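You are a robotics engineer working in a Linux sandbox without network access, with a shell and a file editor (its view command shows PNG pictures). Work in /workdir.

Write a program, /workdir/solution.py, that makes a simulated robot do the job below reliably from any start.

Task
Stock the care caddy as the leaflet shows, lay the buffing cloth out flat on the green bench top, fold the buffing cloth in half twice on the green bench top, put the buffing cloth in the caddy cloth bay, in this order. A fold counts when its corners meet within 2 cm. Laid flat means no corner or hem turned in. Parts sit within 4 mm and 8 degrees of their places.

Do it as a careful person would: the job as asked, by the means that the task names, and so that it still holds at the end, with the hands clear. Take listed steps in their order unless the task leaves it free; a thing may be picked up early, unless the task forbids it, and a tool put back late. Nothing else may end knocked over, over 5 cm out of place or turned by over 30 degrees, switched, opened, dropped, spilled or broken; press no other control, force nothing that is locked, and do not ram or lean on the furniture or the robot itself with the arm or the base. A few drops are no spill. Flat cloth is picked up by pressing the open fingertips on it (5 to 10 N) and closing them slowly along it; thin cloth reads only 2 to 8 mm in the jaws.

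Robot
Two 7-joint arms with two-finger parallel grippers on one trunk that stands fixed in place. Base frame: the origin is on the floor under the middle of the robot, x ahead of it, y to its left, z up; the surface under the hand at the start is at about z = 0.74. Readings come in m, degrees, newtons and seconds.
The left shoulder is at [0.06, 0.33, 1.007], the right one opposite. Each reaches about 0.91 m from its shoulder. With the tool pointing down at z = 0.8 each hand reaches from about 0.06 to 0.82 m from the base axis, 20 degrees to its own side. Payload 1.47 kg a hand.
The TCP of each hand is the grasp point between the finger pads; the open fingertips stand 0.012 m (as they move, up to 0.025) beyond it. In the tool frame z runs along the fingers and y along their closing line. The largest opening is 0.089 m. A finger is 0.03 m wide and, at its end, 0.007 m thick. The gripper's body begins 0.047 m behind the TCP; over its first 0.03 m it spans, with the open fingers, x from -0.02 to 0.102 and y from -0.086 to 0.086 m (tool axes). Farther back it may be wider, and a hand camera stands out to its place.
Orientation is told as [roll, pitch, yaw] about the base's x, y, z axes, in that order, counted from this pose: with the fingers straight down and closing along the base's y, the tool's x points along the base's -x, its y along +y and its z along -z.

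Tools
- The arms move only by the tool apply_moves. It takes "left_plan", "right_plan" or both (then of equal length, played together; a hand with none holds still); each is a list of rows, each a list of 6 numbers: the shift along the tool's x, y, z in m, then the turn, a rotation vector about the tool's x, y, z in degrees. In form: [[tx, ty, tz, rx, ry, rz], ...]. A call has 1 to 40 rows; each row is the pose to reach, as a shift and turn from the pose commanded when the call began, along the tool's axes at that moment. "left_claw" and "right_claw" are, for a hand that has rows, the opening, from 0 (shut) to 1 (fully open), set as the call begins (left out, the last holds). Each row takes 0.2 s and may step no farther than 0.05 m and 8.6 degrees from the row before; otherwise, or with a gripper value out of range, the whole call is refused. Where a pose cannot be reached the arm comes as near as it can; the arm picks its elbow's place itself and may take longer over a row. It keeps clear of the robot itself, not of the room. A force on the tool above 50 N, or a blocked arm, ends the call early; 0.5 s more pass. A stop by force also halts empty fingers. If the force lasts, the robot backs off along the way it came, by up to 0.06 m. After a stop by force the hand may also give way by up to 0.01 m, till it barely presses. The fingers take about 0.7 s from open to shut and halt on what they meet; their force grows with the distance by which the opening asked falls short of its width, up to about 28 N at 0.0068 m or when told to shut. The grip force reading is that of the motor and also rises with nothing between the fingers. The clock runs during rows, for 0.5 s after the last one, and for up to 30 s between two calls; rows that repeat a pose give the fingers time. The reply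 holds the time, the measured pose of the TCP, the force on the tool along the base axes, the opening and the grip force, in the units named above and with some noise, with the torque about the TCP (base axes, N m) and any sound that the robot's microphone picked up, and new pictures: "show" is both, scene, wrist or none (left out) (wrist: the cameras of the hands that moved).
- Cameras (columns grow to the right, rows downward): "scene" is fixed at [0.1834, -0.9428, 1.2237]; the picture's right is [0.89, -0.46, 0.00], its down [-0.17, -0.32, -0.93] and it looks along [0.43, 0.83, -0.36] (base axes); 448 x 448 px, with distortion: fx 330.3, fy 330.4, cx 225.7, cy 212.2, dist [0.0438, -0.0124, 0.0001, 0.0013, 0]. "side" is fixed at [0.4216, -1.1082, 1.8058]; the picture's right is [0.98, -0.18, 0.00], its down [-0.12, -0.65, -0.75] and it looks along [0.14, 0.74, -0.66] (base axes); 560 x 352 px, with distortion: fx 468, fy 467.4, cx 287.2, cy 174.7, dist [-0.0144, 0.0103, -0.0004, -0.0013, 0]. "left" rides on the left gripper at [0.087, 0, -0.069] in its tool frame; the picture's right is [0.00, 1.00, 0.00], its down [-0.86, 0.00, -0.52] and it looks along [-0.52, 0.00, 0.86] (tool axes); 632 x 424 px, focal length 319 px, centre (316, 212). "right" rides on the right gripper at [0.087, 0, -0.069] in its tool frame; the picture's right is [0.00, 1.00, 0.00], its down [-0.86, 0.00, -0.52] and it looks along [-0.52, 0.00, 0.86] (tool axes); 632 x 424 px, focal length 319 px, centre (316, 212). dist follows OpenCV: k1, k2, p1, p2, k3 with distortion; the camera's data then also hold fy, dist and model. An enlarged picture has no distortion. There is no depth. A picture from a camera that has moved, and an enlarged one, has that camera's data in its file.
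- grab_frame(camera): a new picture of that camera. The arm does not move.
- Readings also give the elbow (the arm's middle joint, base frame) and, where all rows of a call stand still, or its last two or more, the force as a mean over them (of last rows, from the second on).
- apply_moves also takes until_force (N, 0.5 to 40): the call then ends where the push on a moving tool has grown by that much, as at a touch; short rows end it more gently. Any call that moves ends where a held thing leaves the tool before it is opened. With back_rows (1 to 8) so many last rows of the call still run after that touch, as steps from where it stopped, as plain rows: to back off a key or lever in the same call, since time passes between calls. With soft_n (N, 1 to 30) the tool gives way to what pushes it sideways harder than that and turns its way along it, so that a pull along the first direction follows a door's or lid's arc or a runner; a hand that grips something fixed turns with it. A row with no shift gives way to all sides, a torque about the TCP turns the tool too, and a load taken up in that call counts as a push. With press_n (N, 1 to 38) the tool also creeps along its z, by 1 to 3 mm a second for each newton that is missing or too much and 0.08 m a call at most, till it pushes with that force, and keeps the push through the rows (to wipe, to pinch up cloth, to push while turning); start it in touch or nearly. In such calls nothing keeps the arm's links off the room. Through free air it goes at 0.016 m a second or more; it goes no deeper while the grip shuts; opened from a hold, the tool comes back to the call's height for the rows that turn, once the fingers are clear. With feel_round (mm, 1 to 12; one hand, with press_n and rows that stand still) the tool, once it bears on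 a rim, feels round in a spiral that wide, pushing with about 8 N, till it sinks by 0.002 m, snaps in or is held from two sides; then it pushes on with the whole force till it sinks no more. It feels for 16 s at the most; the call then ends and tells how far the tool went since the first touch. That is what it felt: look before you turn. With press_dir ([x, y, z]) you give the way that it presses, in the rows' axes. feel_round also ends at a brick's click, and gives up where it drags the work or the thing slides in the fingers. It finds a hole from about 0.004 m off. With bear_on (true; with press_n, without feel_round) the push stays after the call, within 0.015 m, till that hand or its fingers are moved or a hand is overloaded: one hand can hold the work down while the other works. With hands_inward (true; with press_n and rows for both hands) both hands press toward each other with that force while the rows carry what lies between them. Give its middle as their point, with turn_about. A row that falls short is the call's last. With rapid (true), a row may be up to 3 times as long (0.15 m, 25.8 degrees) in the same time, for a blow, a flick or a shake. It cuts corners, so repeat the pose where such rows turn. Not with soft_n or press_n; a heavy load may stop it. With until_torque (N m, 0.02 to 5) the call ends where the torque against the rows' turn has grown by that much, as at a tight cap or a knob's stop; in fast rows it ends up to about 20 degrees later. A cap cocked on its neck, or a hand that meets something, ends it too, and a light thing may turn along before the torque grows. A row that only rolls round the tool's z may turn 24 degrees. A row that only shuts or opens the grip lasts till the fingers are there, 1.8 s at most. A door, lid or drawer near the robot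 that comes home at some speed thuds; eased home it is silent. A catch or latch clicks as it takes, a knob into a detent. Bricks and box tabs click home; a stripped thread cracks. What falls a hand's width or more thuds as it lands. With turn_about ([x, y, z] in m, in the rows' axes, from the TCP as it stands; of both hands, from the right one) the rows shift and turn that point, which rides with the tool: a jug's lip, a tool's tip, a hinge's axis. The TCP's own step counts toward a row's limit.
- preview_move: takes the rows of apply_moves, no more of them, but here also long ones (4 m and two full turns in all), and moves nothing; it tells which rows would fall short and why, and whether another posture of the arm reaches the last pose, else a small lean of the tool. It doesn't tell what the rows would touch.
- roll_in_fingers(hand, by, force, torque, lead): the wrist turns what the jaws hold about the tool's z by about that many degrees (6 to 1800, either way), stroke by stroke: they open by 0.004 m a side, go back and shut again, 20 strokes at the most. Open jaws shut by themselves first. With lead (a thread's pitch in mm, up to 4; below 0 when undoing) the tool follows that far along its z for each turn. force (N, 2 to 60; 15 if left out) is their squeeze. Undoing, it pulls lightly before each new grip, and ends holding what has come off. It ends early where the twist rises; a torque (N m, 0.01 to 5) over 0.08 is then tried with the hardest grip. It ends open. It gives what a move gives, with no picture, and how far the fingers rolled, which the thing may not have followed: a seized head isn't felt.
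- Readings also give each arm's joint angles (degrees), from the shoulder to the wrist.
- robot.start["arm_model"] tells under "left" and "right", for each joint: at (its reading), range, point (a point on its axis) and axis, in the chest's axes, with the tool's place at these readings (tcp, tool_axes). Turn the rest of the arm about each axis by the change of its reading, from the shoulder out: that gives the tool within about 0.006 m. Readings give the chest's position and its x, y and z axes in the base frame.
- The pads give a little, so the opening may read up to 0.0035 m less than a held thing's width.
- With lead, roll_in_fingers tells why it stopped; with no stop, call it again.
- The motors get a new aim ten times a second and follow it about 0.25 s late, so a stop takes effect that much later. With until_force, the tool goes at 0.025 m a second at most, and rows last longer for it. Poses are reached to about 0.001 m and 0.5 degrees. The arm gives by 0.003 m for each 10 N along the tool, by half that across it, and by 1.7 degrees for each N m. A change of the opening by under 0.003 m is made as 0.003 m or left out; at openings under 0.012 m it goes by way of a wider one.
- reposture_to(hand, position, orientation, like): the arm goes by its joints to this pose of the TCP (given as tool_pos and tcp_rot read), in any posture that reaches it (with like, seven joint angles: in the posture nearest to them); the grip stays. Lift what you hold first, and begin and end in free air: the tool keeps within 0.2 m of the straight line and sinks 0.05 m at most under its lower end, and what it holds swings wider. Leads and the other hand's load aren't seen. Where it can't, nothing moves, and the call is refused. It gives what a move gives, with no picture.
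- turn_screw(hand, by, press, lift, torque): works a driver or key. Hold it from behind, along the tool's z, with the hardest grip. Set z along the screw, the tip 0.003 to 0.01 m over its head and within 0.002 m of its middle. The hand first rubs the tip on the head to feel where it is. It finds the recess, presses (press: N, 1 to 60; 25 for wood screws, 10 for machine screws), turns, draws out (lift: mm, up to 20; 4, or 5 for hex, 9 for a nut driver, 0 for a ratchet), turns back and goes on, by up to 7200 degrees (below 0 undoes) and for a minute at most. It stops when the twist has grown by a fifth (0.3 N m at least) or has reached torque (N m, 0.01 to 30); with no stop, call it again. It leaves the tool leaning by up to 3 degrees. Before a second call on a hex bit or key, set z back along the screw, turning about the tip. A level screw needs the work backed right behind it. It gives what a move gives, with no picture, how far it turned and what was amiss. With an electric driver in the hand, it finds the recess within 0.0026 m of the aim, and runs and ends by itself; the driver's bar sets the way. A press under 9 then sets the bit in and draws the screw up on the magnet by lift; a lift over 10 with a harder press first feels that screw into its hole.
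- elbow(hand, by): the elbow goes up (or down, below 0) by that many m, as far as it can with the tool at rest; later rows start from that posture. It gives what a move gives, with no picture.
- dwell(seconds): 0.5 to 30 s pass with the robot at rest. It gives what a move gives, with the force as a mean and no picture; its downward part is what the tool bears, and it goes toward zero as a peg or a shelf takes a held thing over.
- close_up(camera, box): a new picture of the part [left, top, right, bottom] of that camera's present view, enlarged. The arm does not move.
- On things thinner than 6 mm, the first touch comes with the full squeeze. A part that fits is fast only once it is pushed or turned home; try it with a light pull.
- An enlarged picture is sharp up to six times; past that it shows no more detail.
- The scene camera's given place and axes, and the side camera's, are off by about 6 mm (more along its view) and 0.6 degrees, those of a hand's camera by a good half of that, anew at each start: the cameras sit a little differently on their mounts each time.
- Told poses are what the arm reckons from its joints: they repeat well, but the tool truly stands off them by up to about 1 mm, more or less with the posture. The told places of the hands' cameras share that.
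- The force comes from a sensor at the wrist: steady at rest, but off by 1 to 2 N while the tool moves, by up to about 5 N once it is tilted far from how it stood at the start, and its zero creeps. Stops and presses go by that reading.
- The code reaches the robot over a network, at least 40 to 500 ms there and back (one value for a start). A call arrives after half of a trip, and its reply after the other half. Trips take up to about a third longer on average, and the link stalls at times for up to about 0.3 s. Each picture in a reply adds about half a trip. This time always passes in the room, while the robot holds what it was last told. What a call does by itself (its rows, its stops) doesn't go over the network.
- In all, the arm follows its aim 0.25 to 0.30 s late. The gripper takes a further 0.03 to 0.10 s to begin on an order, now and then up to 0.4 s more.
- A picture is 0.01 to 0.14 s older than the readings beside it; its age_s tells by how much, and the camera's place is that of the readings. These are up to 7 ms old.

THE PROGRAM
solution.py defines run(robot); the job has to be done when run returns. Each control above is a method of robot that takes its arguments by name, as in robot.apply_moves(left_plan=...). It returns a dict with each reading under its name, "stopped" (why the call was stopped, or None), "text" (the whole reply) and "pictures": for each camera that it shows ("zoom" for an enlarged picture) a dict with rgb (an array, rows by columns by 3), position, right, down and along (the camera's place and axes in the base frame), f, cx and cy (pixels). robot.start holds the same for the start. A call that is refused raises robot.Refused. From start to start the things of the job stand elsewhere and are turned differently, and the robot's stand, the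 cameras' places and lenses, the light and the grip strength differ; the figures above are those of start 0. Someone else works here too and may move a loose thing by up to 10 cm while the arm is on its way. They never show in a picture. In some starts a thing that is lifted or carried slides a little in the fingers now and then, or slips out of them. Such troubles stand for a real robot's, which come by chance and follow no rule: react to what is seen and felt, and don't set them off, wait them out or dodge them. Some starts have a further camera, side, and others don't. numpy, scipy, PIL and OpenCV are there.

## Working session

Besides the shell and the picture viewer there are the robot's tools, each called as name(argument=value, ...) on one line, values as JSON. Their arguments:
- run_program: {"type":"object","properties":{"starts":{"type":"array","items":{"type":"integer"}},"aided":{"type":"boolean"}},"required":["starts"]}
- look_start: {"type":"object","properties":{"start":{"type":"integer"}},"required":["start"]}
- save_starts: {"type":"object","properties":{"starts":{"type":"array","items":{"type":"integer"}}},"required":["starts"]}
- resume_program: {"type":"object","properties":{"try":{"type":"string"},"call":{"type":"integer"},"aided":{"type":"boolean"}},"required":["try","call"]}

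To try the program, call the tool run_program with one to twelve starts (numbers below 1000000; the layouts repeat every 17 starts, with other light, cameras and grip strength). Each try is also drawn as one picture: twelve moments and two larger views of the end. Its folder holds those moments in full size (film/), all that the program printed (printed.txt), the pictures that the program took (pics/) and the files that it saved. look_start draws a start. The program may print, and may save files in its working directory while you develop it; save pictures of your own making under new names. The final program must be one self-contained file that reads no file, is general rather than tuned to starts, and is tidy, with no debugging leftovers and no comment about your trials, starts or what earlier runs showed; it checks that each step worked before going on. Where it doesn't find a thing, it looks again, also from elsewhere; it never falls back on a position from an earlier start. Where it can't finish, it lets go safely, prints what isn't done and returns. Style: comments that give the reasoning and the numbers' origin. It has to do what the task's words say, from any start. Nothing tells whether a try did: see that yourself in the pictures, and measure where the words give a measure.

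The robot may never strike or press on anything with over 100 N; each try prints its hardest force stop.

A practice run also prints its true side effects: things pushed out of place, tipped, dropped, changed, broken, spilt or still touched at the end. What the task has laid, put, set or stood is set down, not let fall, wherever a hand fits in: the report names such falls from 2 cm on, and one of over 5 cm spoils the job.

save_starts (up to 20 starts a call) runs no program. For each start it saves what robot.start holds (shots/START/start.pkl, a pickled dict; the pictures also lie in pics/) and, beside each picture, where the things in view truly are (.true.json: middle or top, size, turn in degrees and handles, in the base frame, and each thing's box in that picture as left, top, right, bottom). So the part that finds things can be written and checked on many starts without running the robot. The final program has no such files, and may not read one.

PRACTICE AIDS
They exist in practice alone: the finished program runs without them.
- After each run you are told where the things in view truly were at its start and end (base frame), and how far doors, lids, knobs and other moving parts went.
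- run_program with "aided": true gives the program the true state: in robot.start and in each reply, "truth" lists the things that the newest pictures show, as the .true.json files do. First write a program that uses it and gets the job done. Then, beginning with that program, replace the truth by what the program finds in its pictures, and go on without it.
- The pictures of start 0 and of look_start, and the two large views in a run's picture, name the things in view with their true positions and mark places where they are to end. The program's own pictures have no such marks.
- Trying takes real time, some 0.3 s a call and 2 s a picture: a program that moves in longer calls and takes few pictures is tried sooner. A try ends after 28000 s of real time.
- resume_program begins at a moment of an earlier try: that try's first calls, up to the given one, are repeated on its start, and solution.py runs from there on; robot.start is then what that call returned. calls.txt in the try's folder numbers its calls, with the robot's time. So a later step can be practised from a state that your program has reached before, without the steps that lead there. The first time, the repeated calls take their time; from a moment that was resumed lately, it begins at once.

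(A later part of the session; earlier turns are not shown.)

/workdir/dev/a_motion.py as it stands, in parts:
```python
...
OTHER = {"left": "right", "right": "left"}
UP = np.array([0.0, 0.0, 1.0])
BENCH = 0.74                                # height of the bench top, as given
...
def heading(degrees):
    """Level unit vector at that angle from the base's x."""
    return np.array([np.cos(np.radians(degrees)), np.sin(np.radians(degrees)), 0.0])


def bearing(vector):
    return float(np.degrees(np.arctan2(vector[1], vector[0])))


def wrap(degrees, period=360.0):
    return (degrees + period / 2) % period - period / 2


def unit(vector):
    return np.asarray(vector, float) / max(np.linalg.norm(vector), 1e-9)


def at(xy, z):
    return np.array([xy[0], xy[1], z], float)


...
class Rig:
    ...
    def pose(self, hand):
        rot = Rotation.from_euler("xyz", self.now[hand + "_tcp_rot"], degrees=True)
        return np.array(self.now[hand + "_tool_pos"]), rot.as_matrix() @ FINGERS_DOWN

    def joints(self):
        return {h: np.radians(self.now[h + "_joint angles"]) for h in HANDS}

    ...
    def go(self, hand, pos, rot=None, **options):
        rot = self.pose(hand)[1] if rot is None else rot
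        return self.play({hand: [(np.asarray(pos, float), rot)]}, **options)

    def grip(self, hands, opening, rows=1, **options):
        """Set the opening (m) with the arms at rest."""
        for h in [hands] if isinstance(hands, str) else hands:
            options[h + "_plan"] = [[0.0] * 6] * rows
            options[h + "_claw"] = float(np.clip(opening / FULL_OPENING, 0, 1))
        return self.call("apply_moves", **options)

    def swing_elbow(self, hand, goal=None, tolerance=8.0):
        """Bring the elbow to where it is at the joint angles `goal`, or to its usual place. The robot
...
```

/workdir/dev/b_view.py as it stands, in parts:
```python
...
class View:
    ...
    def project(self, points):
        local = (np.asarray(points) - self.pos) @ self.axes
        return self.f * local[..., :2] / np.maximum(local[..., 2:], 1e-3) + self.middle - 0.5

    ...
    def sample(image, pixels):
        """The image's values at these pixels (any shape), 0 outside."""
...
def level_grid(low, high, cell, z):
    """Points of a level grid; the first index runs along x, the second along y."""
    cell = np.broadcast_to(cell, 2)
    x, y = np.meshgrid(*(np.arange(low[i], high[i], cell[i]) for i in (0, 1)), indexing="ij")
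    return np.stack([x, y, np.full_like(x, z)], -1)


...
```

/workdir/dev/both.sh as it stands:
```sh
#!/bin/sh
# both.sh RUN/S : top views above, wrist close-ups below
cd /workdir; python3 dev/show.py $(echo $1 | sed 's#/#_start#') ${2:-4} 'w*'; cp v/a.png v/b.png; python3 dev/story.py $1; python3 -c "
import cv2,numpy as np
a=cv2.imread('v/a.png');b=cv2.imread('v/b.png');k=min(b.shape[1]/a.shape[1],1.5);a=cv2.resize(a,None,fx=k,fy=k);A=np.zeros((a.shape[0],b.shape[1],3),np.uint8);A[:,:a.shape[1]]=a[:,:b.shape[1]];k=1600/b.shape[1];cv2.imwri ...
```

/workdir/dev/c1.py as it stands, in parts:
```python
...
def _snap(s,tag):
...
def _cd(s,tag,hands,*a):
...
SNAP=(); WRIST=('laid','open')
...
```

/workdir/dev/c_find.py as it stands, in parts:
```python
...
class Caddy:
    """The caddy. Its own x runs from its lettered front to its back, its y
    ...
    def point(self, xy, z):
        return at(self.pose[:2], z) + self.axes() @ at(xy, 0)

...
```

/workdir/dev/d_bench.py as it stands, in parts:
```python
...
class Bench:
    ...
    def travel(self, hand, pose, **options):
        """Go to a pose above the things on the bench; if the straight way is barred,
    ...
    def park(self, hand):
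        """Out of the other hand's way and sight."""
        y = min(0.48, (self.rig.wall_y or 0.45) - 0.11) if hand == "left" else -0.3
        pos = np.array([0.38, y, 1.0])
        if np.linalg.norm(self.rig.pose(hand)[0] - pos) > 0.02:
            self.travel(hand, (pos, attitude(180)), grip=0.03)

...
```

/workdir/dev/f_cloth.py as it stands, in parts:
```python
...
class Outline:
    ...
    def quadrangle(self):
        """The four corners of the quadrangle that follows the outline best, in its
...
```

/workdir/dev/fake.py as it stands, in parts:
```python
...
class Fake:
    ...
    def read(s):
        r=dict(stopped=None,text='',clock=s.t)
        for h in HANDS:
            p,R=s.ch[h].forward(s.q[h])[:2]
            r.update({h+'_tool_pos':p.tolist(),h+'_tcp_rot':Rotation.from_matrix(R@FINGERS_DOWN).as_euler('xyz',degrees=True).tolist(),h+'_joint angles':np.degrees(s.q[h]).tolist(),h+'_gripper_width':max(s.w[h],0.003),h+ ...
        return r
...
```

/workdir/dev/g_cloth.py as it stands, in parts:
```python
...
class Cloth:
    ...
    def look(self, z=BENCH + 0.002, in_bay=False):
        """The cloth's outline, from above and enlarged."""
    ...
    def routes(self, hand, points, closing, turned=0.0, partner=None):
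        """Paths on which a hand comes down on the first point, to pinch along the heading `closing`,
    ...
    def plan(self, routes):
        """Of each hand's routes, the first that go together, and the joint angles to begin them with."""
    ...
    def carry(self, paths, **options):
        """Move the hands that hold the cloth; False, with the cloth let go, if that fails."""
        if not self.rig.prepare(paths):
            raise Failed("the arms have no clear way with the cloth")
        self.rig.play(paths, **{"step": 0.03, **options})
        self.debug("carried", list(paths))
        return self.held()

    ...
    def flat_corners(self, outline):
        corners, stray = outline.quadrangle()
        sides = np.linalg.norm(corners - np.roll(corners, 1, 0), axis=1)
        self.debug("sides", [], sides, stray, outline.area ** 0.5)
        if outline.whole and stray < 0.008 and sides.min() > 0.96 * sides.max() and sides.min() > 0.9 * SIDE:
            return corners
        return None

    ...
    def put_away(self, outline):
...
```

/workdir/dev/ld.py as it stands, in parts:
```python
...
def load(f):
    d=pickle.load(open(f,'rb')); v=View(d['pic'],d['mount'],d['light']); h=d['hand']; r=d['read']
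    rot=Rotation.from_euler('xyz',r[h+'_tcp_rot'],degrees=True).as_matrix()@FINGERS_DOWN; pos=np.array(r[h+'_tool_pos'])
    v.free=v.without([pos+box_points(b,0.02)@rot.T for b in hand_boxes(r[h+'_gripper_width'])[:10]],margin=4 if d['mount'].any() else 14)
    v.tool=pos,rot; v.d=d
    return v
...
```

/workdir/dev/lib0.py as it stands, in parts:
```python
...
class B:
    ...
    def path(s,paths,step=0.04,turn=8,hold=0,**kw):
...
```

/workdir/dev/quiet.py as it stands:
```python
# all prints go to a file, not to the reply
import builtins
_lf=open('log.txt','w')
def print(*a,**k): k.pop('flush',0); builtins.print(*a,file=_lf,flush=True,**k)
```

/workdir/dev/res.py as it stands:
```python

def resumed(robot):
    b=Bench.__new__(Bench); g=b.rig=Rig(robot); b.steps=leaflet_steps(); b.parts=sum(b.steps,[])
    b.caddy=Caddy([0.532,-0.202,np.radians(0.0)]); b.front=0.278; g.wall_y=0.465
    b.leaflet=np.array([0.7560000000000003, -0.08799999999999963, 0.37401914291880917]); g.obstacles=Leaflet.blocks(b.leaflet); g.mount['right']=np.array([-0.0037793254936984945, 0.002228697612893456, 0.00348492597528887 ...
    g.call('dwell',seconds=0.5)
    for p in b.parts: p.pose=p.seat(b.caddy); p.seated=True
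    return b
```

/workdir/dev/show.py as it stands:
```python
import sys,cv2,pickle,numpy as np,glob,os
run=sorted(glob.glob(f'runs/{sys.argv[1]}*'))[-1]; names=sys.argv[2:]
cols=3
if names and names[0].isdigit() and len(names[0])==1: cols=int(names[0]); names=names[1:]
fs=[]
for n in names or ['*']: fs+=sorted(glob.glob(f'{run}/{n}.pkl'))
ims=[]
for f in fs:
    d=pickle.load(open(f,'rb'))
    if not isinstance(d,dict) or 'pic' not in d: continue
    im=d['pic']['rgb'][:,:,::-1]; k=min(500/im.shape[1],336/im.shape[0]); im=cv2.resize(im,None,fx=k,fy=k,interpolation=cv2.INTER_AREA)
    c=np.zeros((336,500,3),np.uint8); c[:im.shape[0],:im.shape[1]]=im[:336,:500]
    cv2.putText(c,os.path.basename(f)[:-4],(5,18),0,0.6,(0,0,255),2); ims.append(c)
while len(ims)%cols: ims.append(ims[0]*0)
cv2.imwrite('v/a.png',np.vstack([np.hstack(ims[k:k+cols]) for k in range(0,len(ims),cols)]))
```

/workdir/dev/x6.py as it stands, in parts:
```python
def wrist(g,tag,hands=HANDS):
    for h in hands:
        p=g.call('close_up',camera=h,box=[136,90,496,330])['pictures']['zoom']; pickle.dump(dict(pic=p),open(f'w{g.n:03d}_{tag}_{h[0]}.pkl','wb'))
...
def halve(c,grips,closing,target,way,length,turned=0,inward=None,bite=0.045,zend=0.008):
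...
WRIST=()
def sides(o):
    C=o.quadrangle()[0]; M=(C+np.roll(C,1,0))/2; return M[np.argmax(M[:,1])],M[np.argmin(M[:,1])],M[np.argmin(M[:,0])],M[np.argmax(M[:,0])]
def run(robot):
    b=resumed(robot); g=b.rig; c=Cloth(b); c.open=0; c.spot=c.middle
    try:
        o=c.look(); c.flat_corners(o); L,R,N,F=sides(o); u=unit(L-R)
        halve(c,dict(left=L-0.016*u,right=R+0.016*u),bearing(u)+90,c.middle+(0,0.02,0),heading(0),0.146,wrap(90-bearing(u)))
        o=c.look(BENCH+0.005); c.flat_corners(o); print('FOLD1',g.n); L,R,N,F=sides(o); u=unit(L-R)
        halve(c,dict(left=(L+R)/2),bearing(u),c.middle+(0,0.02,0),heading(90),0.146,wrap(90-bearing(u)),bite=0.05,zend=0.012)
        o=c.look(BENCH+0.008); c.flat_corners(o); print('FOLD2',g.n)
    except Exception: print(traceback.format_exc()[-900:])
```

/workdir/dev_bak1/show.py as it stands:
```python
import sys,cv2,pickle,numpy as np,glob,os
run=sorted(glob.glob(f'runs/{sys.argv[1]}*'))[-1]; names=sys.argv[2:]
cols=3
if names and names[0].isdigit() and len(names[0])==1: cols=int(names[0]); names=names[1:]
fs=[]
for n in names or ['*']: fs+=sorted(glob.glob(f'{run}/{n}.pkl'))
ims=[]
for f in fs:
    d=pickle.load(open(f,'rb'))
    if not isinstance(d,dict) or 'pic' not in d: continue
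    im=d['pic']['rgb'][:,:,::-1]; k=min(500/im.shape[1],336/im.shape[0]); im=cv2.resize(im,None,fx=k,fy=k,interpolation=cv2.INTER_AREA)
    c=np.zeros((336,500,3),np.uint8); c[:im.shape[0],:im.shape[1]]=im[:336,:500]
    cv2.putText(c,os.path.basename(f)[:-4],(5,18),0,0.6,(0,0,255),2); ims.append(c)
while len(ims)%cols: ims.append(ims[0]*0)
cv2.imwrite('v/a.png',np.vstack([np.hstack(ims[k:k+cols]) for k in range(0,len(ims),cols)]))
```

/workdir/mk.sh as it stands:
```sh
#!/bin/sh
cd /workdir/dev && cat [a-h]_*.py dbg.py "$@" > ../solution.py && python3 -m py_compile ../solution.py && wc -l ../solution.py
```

```bash
cd /workdir; cut -c1-200 runs/025_start4/log.txt; dev/both.sh 025/4
```

```text
#4 t=277 sides [291, 291, 293, 298] 10 293
    truth [[598, 281, 741], [606, -12, 741], [316, -11, 741], [321, 274, 741]] 0.98 0.754
{'left': 2, 'right': 1}
#11 t=298 shut r[462, 2, 742] yaw271 ln0 sw-1 F[-0.5, -0.3, 8.0] w2.9 l[458, 263, 742] yaw271 ln0 sw-46 F[-0.7, 0.5, 6.3] w2.9
#12 t=301 carried l[356, 287, 893] yaw270 ln0 sw-55 F[0.3, 0.3, -1.0] w2.9 r[356, 27, 891] yaw270 ln0 sw-0 F[0.0, -0.4, 0.2] w2.9
#15 t=306 carried l[517, 288, 747] yaw270 ln0 sw-44 F[0.5, 0.3, -0.5] w2.9 r[518, 31, 748] yaw270 ln0 sw-1 F[-0.2, -0.2, 0.4] w2.9
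#27 t=321 sides [147, 295, 148, 294] 7 208
    truth [[390, 306, 743], [391, 11, 741], [385, 15, 742], [389, 306, 745]] 0.51 0.754
FOLD1 27
{'left': 1}
Traceback (most recent call last):
  File "solution.py", line 2227, in run
    halve(c,dict(left=(L+R)/2),bearing(u),c.middle+(0,0.02,0),heading(90),0.146,wrap(90-bearing(u)),bite=0.05,zend=0.012)
    ~~~~~^^^^^^^^^^^^^^^^^^^^^^^^^^^^^^^^^^^^^^^^^^^^^^^^^^^^^^^^^^^^^^^^^^^^^^^^^^^^^^^^^^^^^^^^^^^^^^^^^^^^^^^^^^^^^^^^
  File "solution.py", line 2212, in halve
    paths,joints=c.plan(routes); hands=list(paths)
    ^^^^^^^^^^^^
TypeError: cannot unpack non-iterable NoneType object

3
```

View /workdir/v/a.png

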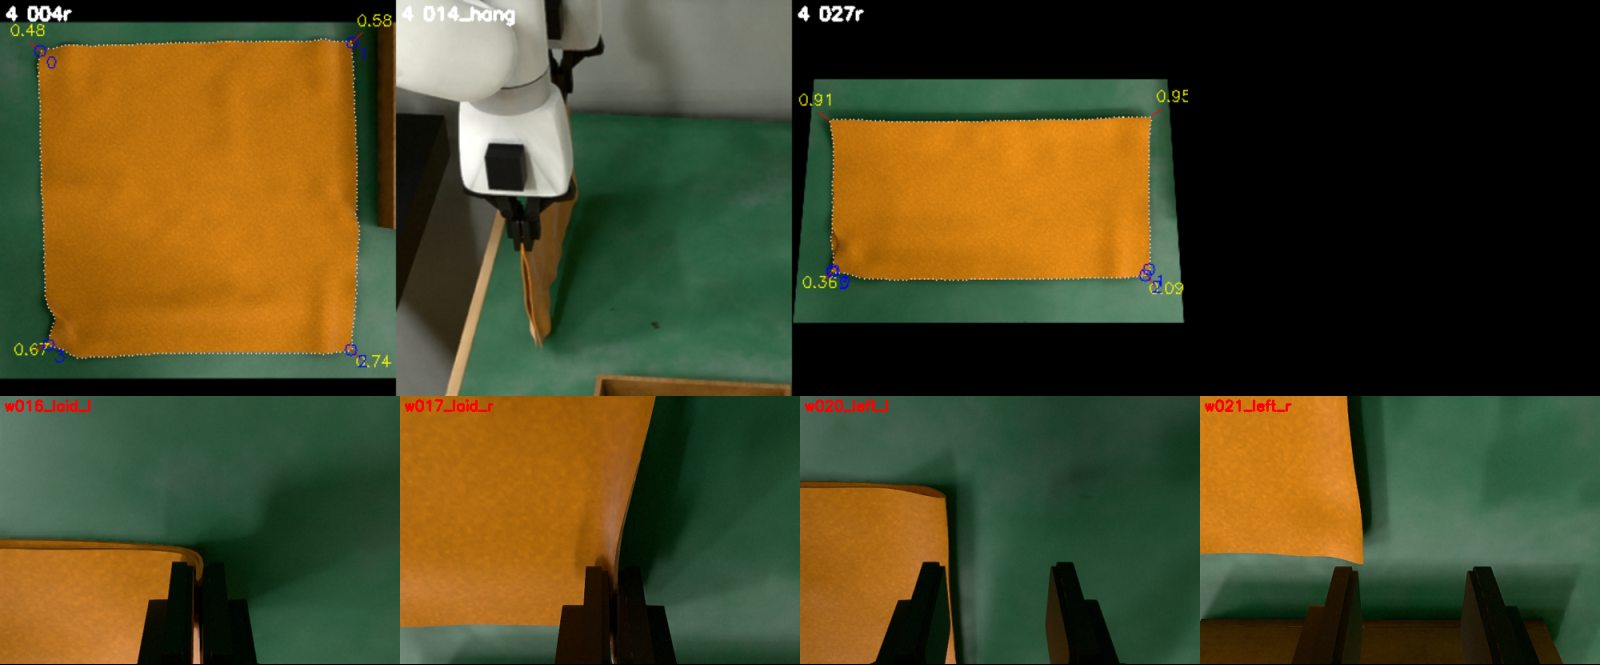

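```bash
cd /workdir; python3 - <<'EOF'
s=open('dev/x6.py').read(); s=s[:s.index('def run')]
open('dev/x6.py','w').write(s)
open('dev/x7.py','w').write('''
def run(robot):
    b=resumed(robot); g=b.rig; c=Cloth(b); c.open=0; c.spot=c.middle
    try:
        o=c.look(BENCH+0.005); c.flat_corners(o); print('FOLD1',g.n); L,R,N,F=sides(o); u=unit(L-R); b.park('right')
        halve(c,dict(left=(L+R)/2),bearing(u),c.middle+(0,0.02,0),heading(90),0.146,wrap(90-bearing(u)),bite=0.05,zend=0.012)
        o=c.look(BENCH+0.008); c.flat_corners(o); print('FOLD2',g.n); c.open=1; global WRIST,SNAP; WRIST=('shut','laid'); SNAP=('carried',)
        c.put_away(o); o=c.look(BENCH+0.014,True); c.flat_corners(o)
    except Exception: print(traceback.format_exc()[-900:])
''')
EOF
./mk.sh quiet.py r1.py c1.py res.py x6.py x7.py
```

```text
2229 ../solution.py
```

resume_program(try="025_start4", call=165, aided=true)

```text
start 4: the program ran to its end; ended at 408 s after 43 calls; force stops 0; side effects: none; picture: runs/026_start4/film.png
truly, at the start (base frame, m): guitar polish bottle middle [0.384, -0.277, 0.796], turned -124.0 degrees; lemon oil bottle middle [0.405, 0.113, 0.789], turned 51.0 degrees; fret paste tin middle [0.38, -0.13, 0.753], turned 21.0 degrees; string cleaner stick middle [0.313, -0.243, 0.78], turned 66.0 degrees; fret eraser middle [0.343, -0.404, 0.754], turned 131.0 degrees; dusting brush middle [0.406, 0.041, 0.79], turned -118.0 degrees; buffing cloth middle [0.571, 0.201, 0.761], its own corners [[0.522, 0.175, 0.741], [0.596, 0.086, 0.741], [0.515, 0.154, 0.75], [0.576, 0.353, 0.741]], 25% lying open; green bench top top [0.677, 0.035, 0.74], turned 90.0 degrees; caddy cloth bay top [0.532, -0.136, 0.746], turned 90.0 degrees;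 care caddy middle [0.532, -0.202, 0.757], turned -90.0 degrees
truly, at the end (base frame, m): guitar polish bottle middle [0.384, -0.277, 0.796], turned -124.0 degrees; lemon oil bottle middle [0.599, -0.262, 0.797], turned 51.0 degrees; fret paste tin middle [0.38, -0.13, 0.753], turned 21.0 degrees; string cleaner stick middle [0.313, -0.243, 0.78], turned 66.0 degrees; fret eraser middle [0.343, -0.404, 0.754], turned 131.0 degrees; dusting brush middle [0.472, -0.261, 0.798], turned -118.0 degrees; buffing cloth middle [0.533, -0.059, 0.762], its own corners [[0.463, -0.012, 0.741], [0.48, -0.029, 0.749], [0.466, -0.16, 0.747], [0.463, 0.013, 0.741]], 30% lying open; green bench top top [0.677, 0.035, 0.74], turned 90.0 degrees; caddy cloth bay top [0.532, -0.136, 0.746], turned 90.0 degrees; care caddy middle [0.532, -0.202, 0.757], turned -90.0 degrees
```

```bash
cd /workdir; cut -c1-200 runs/026_start4/log.txt; dev/both.sh 026/4
```

```text
#4 t=324 sides [147, 294, 149, 294] 7 208
    truth [[390, 306, 743], [391, 11, 741], [385, 15, 742], [389, 306, 745]] 0.51 0.754
FOLD1 4
{'left': 1}
#10 t=343 shut l[457, 157, 742] yaw180 ln1 sw-30 F[0.4, -1.2, 6.1] w5.2
#11 t=347 carried l[464, 52, 892] yaw180 ln0 sw-33 F[0.0, -0.2, -0.3] w5.2
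#14 t=351 carried l[465, 211, 752] yaw180 ln0 sw-29 F[0.2, 0.2, 0.5] w5.2
#25 t=373 sides [150, 146, 149, 151] 2 149
    truth [[401, 84, 741], [399, 78, 741], [394, 79, 744], [400, 92, 741]] 0.25 0.767
FOLD2 25
#31 t=390 shut r[467, 151, 743] yaw181 ln1 sw0 F[-0.3, -0.6, 6.6] w2.3
#33 t=395 carried r[531, -137, 877] yaw180 ln1 sw2 F[0.1, 0.1, -0.4] w2.3
#35 t=398 carried r[533, -136, 758] yaw180 ln0 sw3 F[0.1, -0.4, -0.1] w2.3
#36 t=398 laid r[533, -136, 758] yaw180 ln0 sw3 F[0.1, -0.4, -0.1] w2.3
#38 t=401 open r[532, -136, 758] yaw180 ln0 sw2 F[-0.1, -0.4, -0.1] w40.3
#43 t=406 sides [210, 268, 221, 314] 44 237
    truth [[463, -12, 741], [480, -29, 749], [466, -160, 747], [463, 13, 741]] 0.3 0.788
6
```

View /workdir/v/a.png

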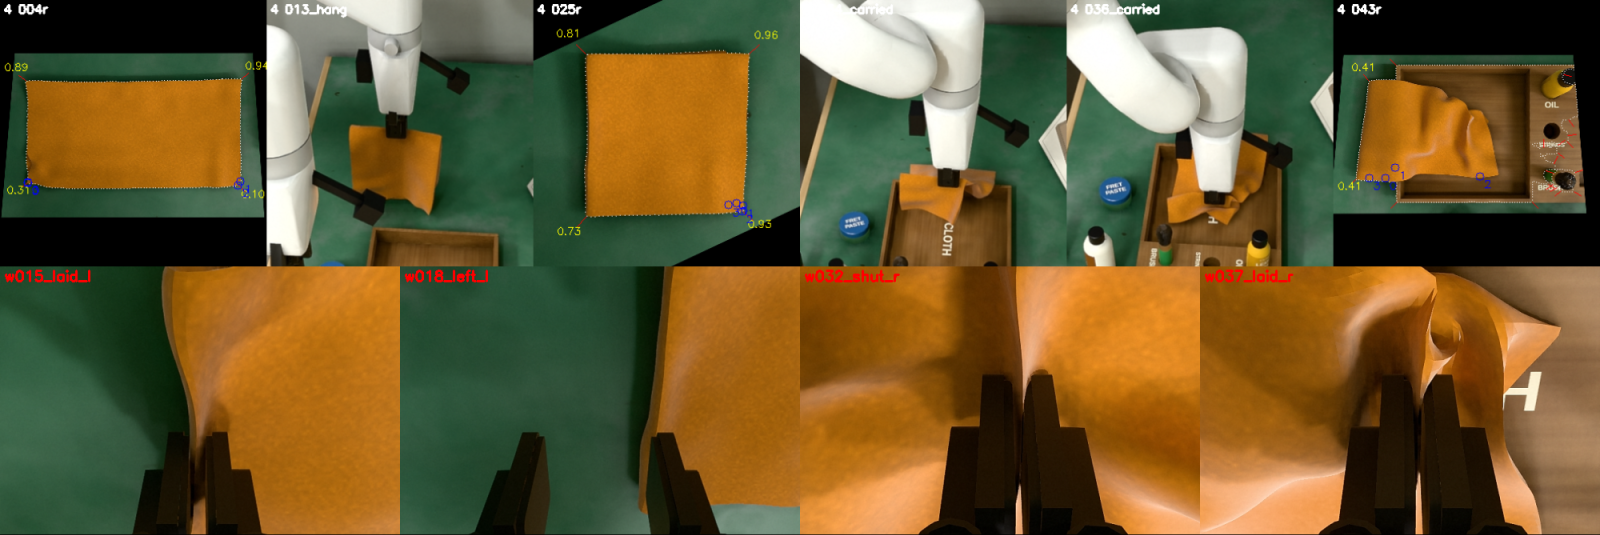

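```bash
cd /workdir; cat > dev/x8.py <<'EOF'
def spine(c,hand,o,out,bite,press,steps,target,way,floor=BENCH,shift=1.0):
    b,g=c.bench,c.rig; C=o.quadrangle()[0]; M=(C+np.roll(C,1,0))/2; i=np.argmax((M-C.mean(0))@c.sp); u=unit(np.cross(UP,C[i-1]-C[i])); u*=np.sign(u@c.sp)
    p=M[i]+(out-bite/2)*u; q=p-shift*bite/2*u; length=0.148
    end=target+way*(length/2-0.02); start=end-way*(length+0.005); turned=wrap(bearing(way)-bearing(u))
    pts=[at(p,BENCH),at(q-0.04*u,BENCH+0.12),at(start,floor+length+0.035),at(start,floor+length+0.005),at(end-0.04*way,floor+0.028),at(end,floor+0.012)]
    b.park(OTHER[hand]); paths,joints=c.plan({hand:c.routes(hand,pts,bearing(u),turned)}); path=paths[hand]
    b.travel(hand,path[0],grip=bite); g.swing_elbow(hand,joints[hand]); D,R=path[1]
    g.go(hand,D+0.02*UP,R,step=0.03); g.go(hand,D+0.003*UP,R,step=0.005,until_force=4); g.grip(hand,bite,rows=4,press_n=press); last=bite
    for w in steps+(0,):
        g.go(hand,g.pose(hand)[0]-shift*(last-max(w,0.006))/2*u,R,grip=w,hold=1 if w else 4,press_n=press); last=w
    c.holding=[hand]; _cd(c,'shut',[hand]); wrist(g,'shut',[hand])
    c.carry({hand:path[2:5]},step=0.02); _snap(c,'hang')
    c.carry({hand:path[5:]},step=0.02)
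    g.go(hand,g.pose(hand)[0]+0.008*way,grip=0.03,step=0.008,hold=1); c.holding=[]
    g.go(hand,g.pose(hand)[0]+0.005*way+0.06*UP,step=0.015); c.sp=way
def run(robot):
    b=resumed(robot); g=b.rig; c=Cloth(b); c.open=0; c.spot=c.middle; c.sp=heading(90); T=c.middle+(0,0.02,0)
    try:
        o=c.look(BENCH+0.008); c.flat_corners(o)
        spine(c,'right',o,0.006,0.04,5,(0.028,0.016),T,heading(90)); o=c.look(BENCH+0.008); c.flat_corners(o)
        spine(c,'right',o,0.006,0.03,5,(),T,heading(90),shift=0); o=c.look(BENCH+0.008); c.flat_corners(o)
        spine(c,'right',o,0.006,0.04,5,(0.028,0.016),b.caddy.point(Caddy.BAY,BENCH),heading(90),Caddy.BAY_FLOOR); c.spot=b.caddy.point(Caddy.BAY,BENCH); o=c.look(BENCH+0.014,True); c.flat_corners(o)
    except Exception: print(traceback.format_exc()[-900:])
EOF
./mk.sh quiet.py r1.py c1.py res.py x6.py x8.py
```

```text
2243 ../solution.py
```

resume_program(try="026_start4", call=190, aided=true)

```text
start 4: the program ran to its end; ended at 412 s after 23 calls; force stops 0; side effects: none; picture: runs/027_start4/film.png
truly, at the start (base frame, m): guitar polish bottle middle [0.384, -0.277, 0.796], turned -124.0 degrees; lemon oil bottle middle [0.405, 0.113, 0.789], turned 51.0 degrees; fret paste tin middle [0.38, -0.13, 0.753], turned 21.0 degrees; string cleaner stick middle [0.313, -0.243, 0.78], turned 66.0 degrees; fret eraser middle [0.343, -0.404, 0.754], turned 131.0 degrees; dusting brush middle [0.406, 0.041, 0.79], turned -118.0 degrees; buffing cloth middle [0.571, 0.201, 0.761], its own corners [[0.522, 0.175, 0.741], [0.596, 0.086, 0.741], [0.515, 0.154, 0.75], [0.576, 0.353, 0.741]], 25% lying open; green bench top top [0.677, 0.035, 0.74], turned 90.0 degrees; caddy cloth bay top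 [0.532, -0.136, 0.746], turned 90.0 degrees; care caddy middle [0.532, -0.202, 0.757], turned -90.0 degrees
truly, at the end (base frame, m): guitar polish bottle middle [0.384, -0.277, 0.796], turned -124.0 degrees; lemon oil bottle middle [0.599, -0.262, 0.797], turned 51.0 degrees; fret paste tin middle [0.38, -0.13, 0.753], turned 21.0 degrees; string cleaner stick middle [0.313, -0.243, 0.78], turned 66.0 degrees; fret eraser middle [0.343, -0.404, 0.754], turned 131.0 degrees; dusting brush middle [0.472, -0.261, 0.798], turned -118.0 degrees; buffing cloth middle [0.468, 0.168, 0.745], its own corners [[0.402, 0.099, 0.742], [0.404, 0.093, 0.742], [0.398, 0.095, 0.745], [0.406, 0.105, 0.741]], 26% lying open; green bench top top [0.677, 0.035, 0.74], turned 90.0 degrees; caddy cloth bay top [0.532, -0.136, 0.746], turned 90.0 degrees
```

```bash
cd /workdir; cut -c1-200 runs/027_start4/log.txt; dev/both.sh 027/4
```

```text
#5 t=379 sides [150, 147, 149, 151] 3 149
    truth [[401, 84, 741], [399, 78, 741], [394, 79, 744], [400, 92, 741]] 0.25 0.767
#12 t=394 shut r[464, 195, 744] yaw180 ln0 sw4 F[0.3, 0.7, 5.2] w6.8
#14 t=399 carried r[465, 58, 889] yaw180 ln0 sw3 F[0.0, -0.1, -0.4] w6.5
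#17 t=403 carried r[465, 214, 752] yaw180 ln0 sw3 F[0.1, -0.6, -0.1] w6.5
#23 t=410 sides [149, 148, 150, 148] 3 149
    truth [[402, 99, 742], [404, 93, 742], [398, 95, 745], [406, 105, 741]] 0.26 0.765
Traceback (most recent call last):
  File "solution.py", line 2241, in run
    spine(c,'right',o,0.006,0.03,5,(),T,heading(90),shift=0); o=c.look(BENCH+0.008); c.flat_corners(o)
    ~~~~~^^^^^^^^^^^^^^^^^^^^^^^^^^^^^^^^^^^^^^^^^^^^^^^^^^^
  File "solution.py", line 2226, in spine
    b.park(OTHER[hand]); paths,joints=c.plan({hand:c.routes(hand,pts,bearing(u),turned)}); path=paths[hand]
                         ^^^^^^^^^^^^
TypeError: cannot unpack non-iterable NoneType object

3
```

View /workdir/v/a.png

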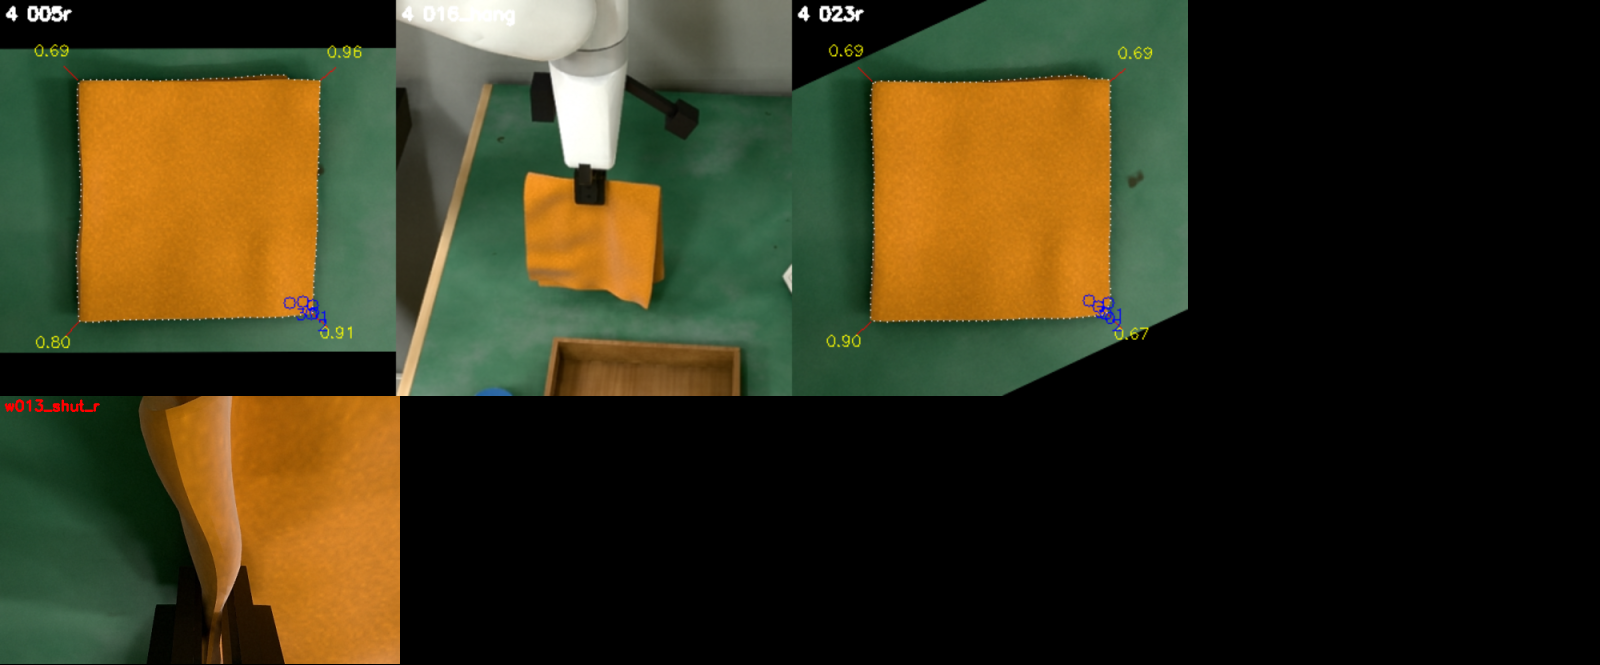

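```bash
cd /workdir; sed -n 1,140p dev/b_view.py; cat > dev/t_wood.py <<'EOF'
exec(open('/workdir/dev/ld.py').read())
for run in sorted(glob.glob('runs/021_*')+glob.glob('runs/019_*')+['runs/026_start4']):
    for f in sorted(glob.glob(run+'/p*r.pkl'))[::-1]:
        v=load(f); T=v.d['truth']
        if v.d['who']!='look' or (v.f>345 and '026' not in run) or T['buffing cloth']['centre'][2]<0.7: continue
        c=np.array(T['care caddy']['centre']); W=at(c,0.746)+level_grid((-0.09,0.0),(0.09,0.16),0.004,0).reshape(-1,3)
        K=np.array(T['buffing cloth']['centre'])+level_grid((-0.03,-0.03),(0.03,0.03),0.003,0).reshape(-1,3); out=[]
        for P in (K,W):
            u=v.project(P); ok=v.sample(v.free,u)>0.9
            if ok.sum()<50: out.append(None); continue
            s=v.sample(v.smooth,u[ok]); out.append([np.percentile(x,q).round(2).tolist() for x,q in ((v.sample(v.hue,u[ok]),(5,95)),(v.sample(v.saturation,u[ok]),(3,50,97)),(s[:,0]-s[:,2],(3,50,97)))])
        if out[1]: print(run[5:],*out); break
EOF
python3 dev/t_wood.py | sed -E 's/([0-9]\.[0-9]{2})[0-9]+/\1/g'
```

```text
# ---------------------------------------------------------------------------
# Pictures
# ---------------------------------------------------------------------------
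# Each camera has its own cast and brightness, so pictures are scaled till the
# green top has this colour. The paints are ranges of hue (degrees), saturation
# and brightness after that, measured on the things and widened for shadows.
GREEN_TOP = np.array([0.6, 1.0, 0.8], np.float32)
PAINTS = {
    "green": ((128, 172), (0.16, 0.72), (0.20, 1.9)),
    "wood": ((18, 42), (0.38, 0.70), (0.45, 2.3)),
    "orange": ((16, 39), (0.60, 1.00), (0.55, 9.0)),
    "yellow": ((38, 62), (0.55, 1.00), (0.45, 9.0)),
    "red": ((-15, 19), (0.62, 1.00), (0.30, 9.0)),
    "blue": ((198, 230), (0.40, 1.00), (0.35, 9.0)),
    "emerald": ((66, 156), (0.63, 1.00), (0.30, 2.2)),     # glossy: over wood it turns olive
    "grey": ((172, 260), (0.04, 0.40), (0.25, 2.1)),
    "paper": ((-30, 330), (0.00, 0.20), (1.05, 9.0)),
    "white": ((-30, 330), (0.00, 0.26), (0.60, 9.0)),
    "black": ((-30, 330), (0.00, 1.00), (0.00, 1.25)),
}


class View:
    """A picture with its camera. `mount` is how the hand camera truly sits
    against its told place: a shift (m) and a turn (radians) in its own axes.
    `light` is the green top's colour in this camera, if already known."""

    def __init__(self, picture, mount=np.zeros(6), light=None, spare_light=None):
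        self.rgb = np.ascontiguousarray(picture["rgb"])
        self.f, self.middle = picture["f"], np.array([picture["cx"], picture["cy"]])
        axes = np.column_stack([picture["right"], picture["down"], picture["along"]])
        self.told = np.array(picture["position"]), Rotation.from_matrix(axes).as_matrix()
        self.seat(mount)
        smooth = cv2.GaussianBlur(self.rgb.astype(np.float32), (0, 0), 0.8)    # against the grain
        if light is None:
            hue, saturation, value = cv2.split(cv2.cvtColor(smooth, cv2.COLOR_RGB2HSV))
            green = (hue > 115) & (hue < 180) & (saturation > 0.25) & (value > 40)
            light = np.median(smooth[green], 0) if green.mean() > 0.05 else spare_light
        self.light = light
        self.smooth = smooth / 115 if light is None else smooth / light * GREEN_TOP
        self.hue, self.saturation, self.value = cv2.split(cv2.cvtColor(self.smooth, cv2.COLOR_RGB2HSV))
        self.hue[self.hue > 330] -= 360
        self.log = np.log(self.smooth + 0.2)               # in this, edges in shadow count as much
        self.free = np.ones(self.hue.shape, np.float32)    # 0 where the hand hides the room
        self.painted = {}

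    def paint(self, name):
        """1 where the picture has that colour, else 0."""
        if name not in self.painted:
            mask = self.free > 0
            for channel, (low, high) in zip((self.hue, self.saturation, self.value), PAINTS[name]):
                mask &= (channel >= low) & (channel <= high)
            if name == "black":                # a glossy cap's top mirrors the lamp as grey
                mask &= (self.value < 0.75) | (self.saturation < 0.25)
            if name in ("black", "white"):     # as against the green top in shadow, or worn pale
                mask &= (self.hue < 128) | (self.hue > 172) | (self.saturation < 0.2) | (self.value < 0.2)
            self.painted[name] = mask.astype(np.float32)
        return self.painted[name]

    def edges(self):
        """How sharply the colour changes at each pixel; all strong edges count alike."""
        slopes = np.dstack([cv2.Sobel(self.log, cv2.CV_32F, dx, 1 - dx, scale=0.125) for dx in (0, 1)])
        return np.minimum(np.linalg.norm(slopes, axis=2), 0.08)

    def without(self, bodies, margin=3, base=None):
        """A copy of `free` (or base) with these convex point sets blotted out."""
        mask = (self.free if base is None else base).copy()
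        for points in bodies:
            points = points[(points - self.pos) @ self.axes[:, 2] > 0.005]
            if len(points) > 2:
                hull = cv2.convexHull(np.clip(self.project(points), -5000, 5000).round().astype(np.int32))
                cv2.fillConvexPoly(mask, hull, 0)
                if margin:
                    cv2.polylines(mask, [hull], True, 0, 2 * margin)
        return mask

    def seat(self, mount):
        pos, axes = self.told
        self.pos = pos + axes @ mount[:3]
        self.axes = axes @ Rotation.from_rotvec(mount[3:]).as_matrix()

    def project(self, points):
        local = (np.asarray(points) - self.pos) @ self.axes
        return self.f * local[..., :2] / np.maximum(local[..., 2:], 1e-3) + self.middle - 0.5

    def onto(self, pixels, z):
        """Where the rays through these pixels meet the level z."""
        flat = (np.asarray(pixels, float) + 0.5 - self.middle) / self.f
        rays = np.concatenate([flat, np.ones(flat.shape[:-1] + (1,))], -1) @ self.axes.T
        return self.pos + rays * (z - self.pos[2]) / rays[..., 2:]

    def inside(self, pixels, border=0):
        height, width = self.rgb.shape[:2]
        return ((pixels[..., 0] >= border) & (pixels[..., 0] <= width - 1 - border)
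                & (pixels[..., 1] >= border) & (pixels[..., 1] <= height - 1 - border))

    @staticmethod
    def sample(image, pixels):
        """The image's values at these pixels (any shape), 0 outside."""
        flat = np.asarray(pixels, np.float32).reshape(-1, 2)
        padded = np.vstack([flat, np.zeros((1000 - len(flat) % 1000, 2), np.float32)]).reshape(-1, 1000, 2)
        values = cv2.remap(image, np.clip(padded, -9, 9000), None, cv2.INTER_LINEAR)
        return values.reshape((-1,) + image.shape[2:])[:len(flat)].reshape(
            pixels.shape[:-1] + image.shape[2:])


def hand_view(rig, hand, reply=None):
    """A new picture of that hand's camera (or the reply's), with the fingers blotted out."""
    reply = reply or rig.call("grab_frame", camera=hand)
    if "zoom" in reply["pictures"]:         # an enlarged picture is exposed on its own
        view = View(reply["pictures"]["zoom"], rig.mount[hand], spare_light=rig.light.get(hand))
    else:
        view = View(reply["pictures"][hand], rig.mount[hand], rig.light.get(hand))
        rig.light[hand] = view.light
    pos, rot = rig.pose(hand)
    fingers = [pos + box_points(box, 0.02) @ rot.T for box in hand_boxes(rig.opening(hand))[:10]]
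    # Until the camera's mount is measured, the fingers may stand 12 px off.
    view.free = view.without(fingers, margin=4 if rig.mount[hand].any() else 14)
    return view


def climb(score, start, steps, rounds=3):
    """Local search for the best score; `score` takes many rows of parameters at once."""
    offsets = np.indices([3] * len(start)).reshape(len(start), -1).T - 1
    offsets = offsets[np.argsort(np.abs(offsets).sum(1))]      # staying put wins a tie
    best, steps = np.array(start, float), np.array(steps, float)
    while rounds:
        values = score(best + offsets * steps)
        best = best + offsets[np.argmax(values)] * steps
        if np.argmax(values) == 0:
            steps, rounds = steps / 2, rounds - 1
    return best, float(values.max())


def placed(poses, local):
    """Local points put at many level poses (rows of x, y, yaw in radians)."""
    poses = np.asarray(poses, np.float32)
    local = np.asarray(local, np.float32)
019_start0 [[30.96, 33.97], [0.68, 0.85, 0.92], [1.25, 1.55, 1.67]] [[28.74, 32.84], [0.3, 0.47, 0.64], [0.33, 0.54, 0.59]]
019_start10 [[31.61, 33.96], [0.87, 0.92, 0.95], [1.25, 1.48, 1.72]] [[27.57, 31.53], [0.33, 0.5, 0.62], [0.4, 0.67, 0.73]]
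019_start11 [[34.26, 35.57], [0.88, 0.9, 0.92], [1.21, 1.34, 1.44]] [[29.41, 35.47], [0.27, 0.49, 0.63], [0.34, 0.53, 0.6]]
019_start12 [[30.83, 33.29], [0.83, 0.91, 0.95], [1.13, 1.61, 1.79]] [[26.78, 29.8], [0.34, 0.53, 0.65], [0.53, 0.78, 0.86]]
019_start14 [[31.34, 33.11], [0.83, 0.89, 0.93], [1.28, 1.49, 1.6]] [[27.01, 30.55], [0.29, 0.51, 0.64], [0.38, 0.59, 0.64]]
019_start15 [[30.22, 31.0], [0.91, 0.94, 0.96], [1.6, 1.73, 1.99]] [[22.87, 27.64], [0.3, 0.56, 0.69], [0.4, 0.83, 0.91]]
019_start5 [[27.09, 30.95], [0.8, 0.89, 0.94], [1.01, 2.02, 2.14]] [[22.52, 28.24], [0.34, 0.56, 0.72], [0.5, 0.79, 0.86]]
019_start7 [[32.19, 34.16], [0.88, 0.93, 0.98], [1.16, 1.7, 1.83]] [[26.56, 31.11], [0.23, 0.54, 0.67], [0.42, 0.71, 0.77]]
021_start0 [[32.3, 33.64], [0.74, 0.85, 0.93], [1.34, 1.64, 1.71]] [[28.73, 33.03], [0.29, 0.47, 0.64], [0.33, 0.55, 0.61]]
021_start11 [[30.98, 35.33], [0.72, 0.9, 0.95], [0.88, 1.22, 1.39]] [[29.03, 36.52], [0.24, 0.47, 0.62], [0.3, 0.53, 0.6]]
021_start12 [[29.57, 32.48], [0.78, 0.87, 0.9], [1.31, 1.86, 1.97]] [[26.73, 30.03], [0.35, 0.52, 0.66], [0.5, 0.75, 0.84]]
021_start2 [[27.34, 33.13], [0.63, 0.89, 0.94], [1.07, 1.62, 1.8]] [[25.27, 32.45], [0.42, 0.51, 0.77], [0.47, 0.58, 0.63]]
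021_start3 [[33.89, 35.89], [0.82, 0.9, 0.98], [0.78, 1.44, 1.55]] [[30.17, 34.08], [0.32, 0.46, 0.66], [0.3, 0.53, 0.58]]
021_start4 [[29.8, 33.85], [0.85, 0.91, 0.99], [0.65, 1.56, 1.7]] [[26.45, 31.98], [0.34, 0.52, 0.76], [0.36, 0.6, 0.66]]
021_start5 [[24.26, 31.84], [0.62, 0.94, 0.99], [0.91, 1.41, 1.8]] [[21.52, 26.88], [0.43, 0.53, 0.64], [0.58, 0.71, 0.8]]
021_start7 [[32.84, 34.06], [0.87, 0.93, 0.98], [1.41, 1.71, 1.86]] [[24.31, 31.61], [0.22, 0.47, 0.77], [0.35, 0.6, 0.67]]
026_start4 [[28.15, 32.48], [0.7, 0.92, 0.97], [1.48, 2.14, 2.32]] [[26.7, 32.03], [0.6, 0.86, 0.96], [0.68, 1.65, 2.33]]
```

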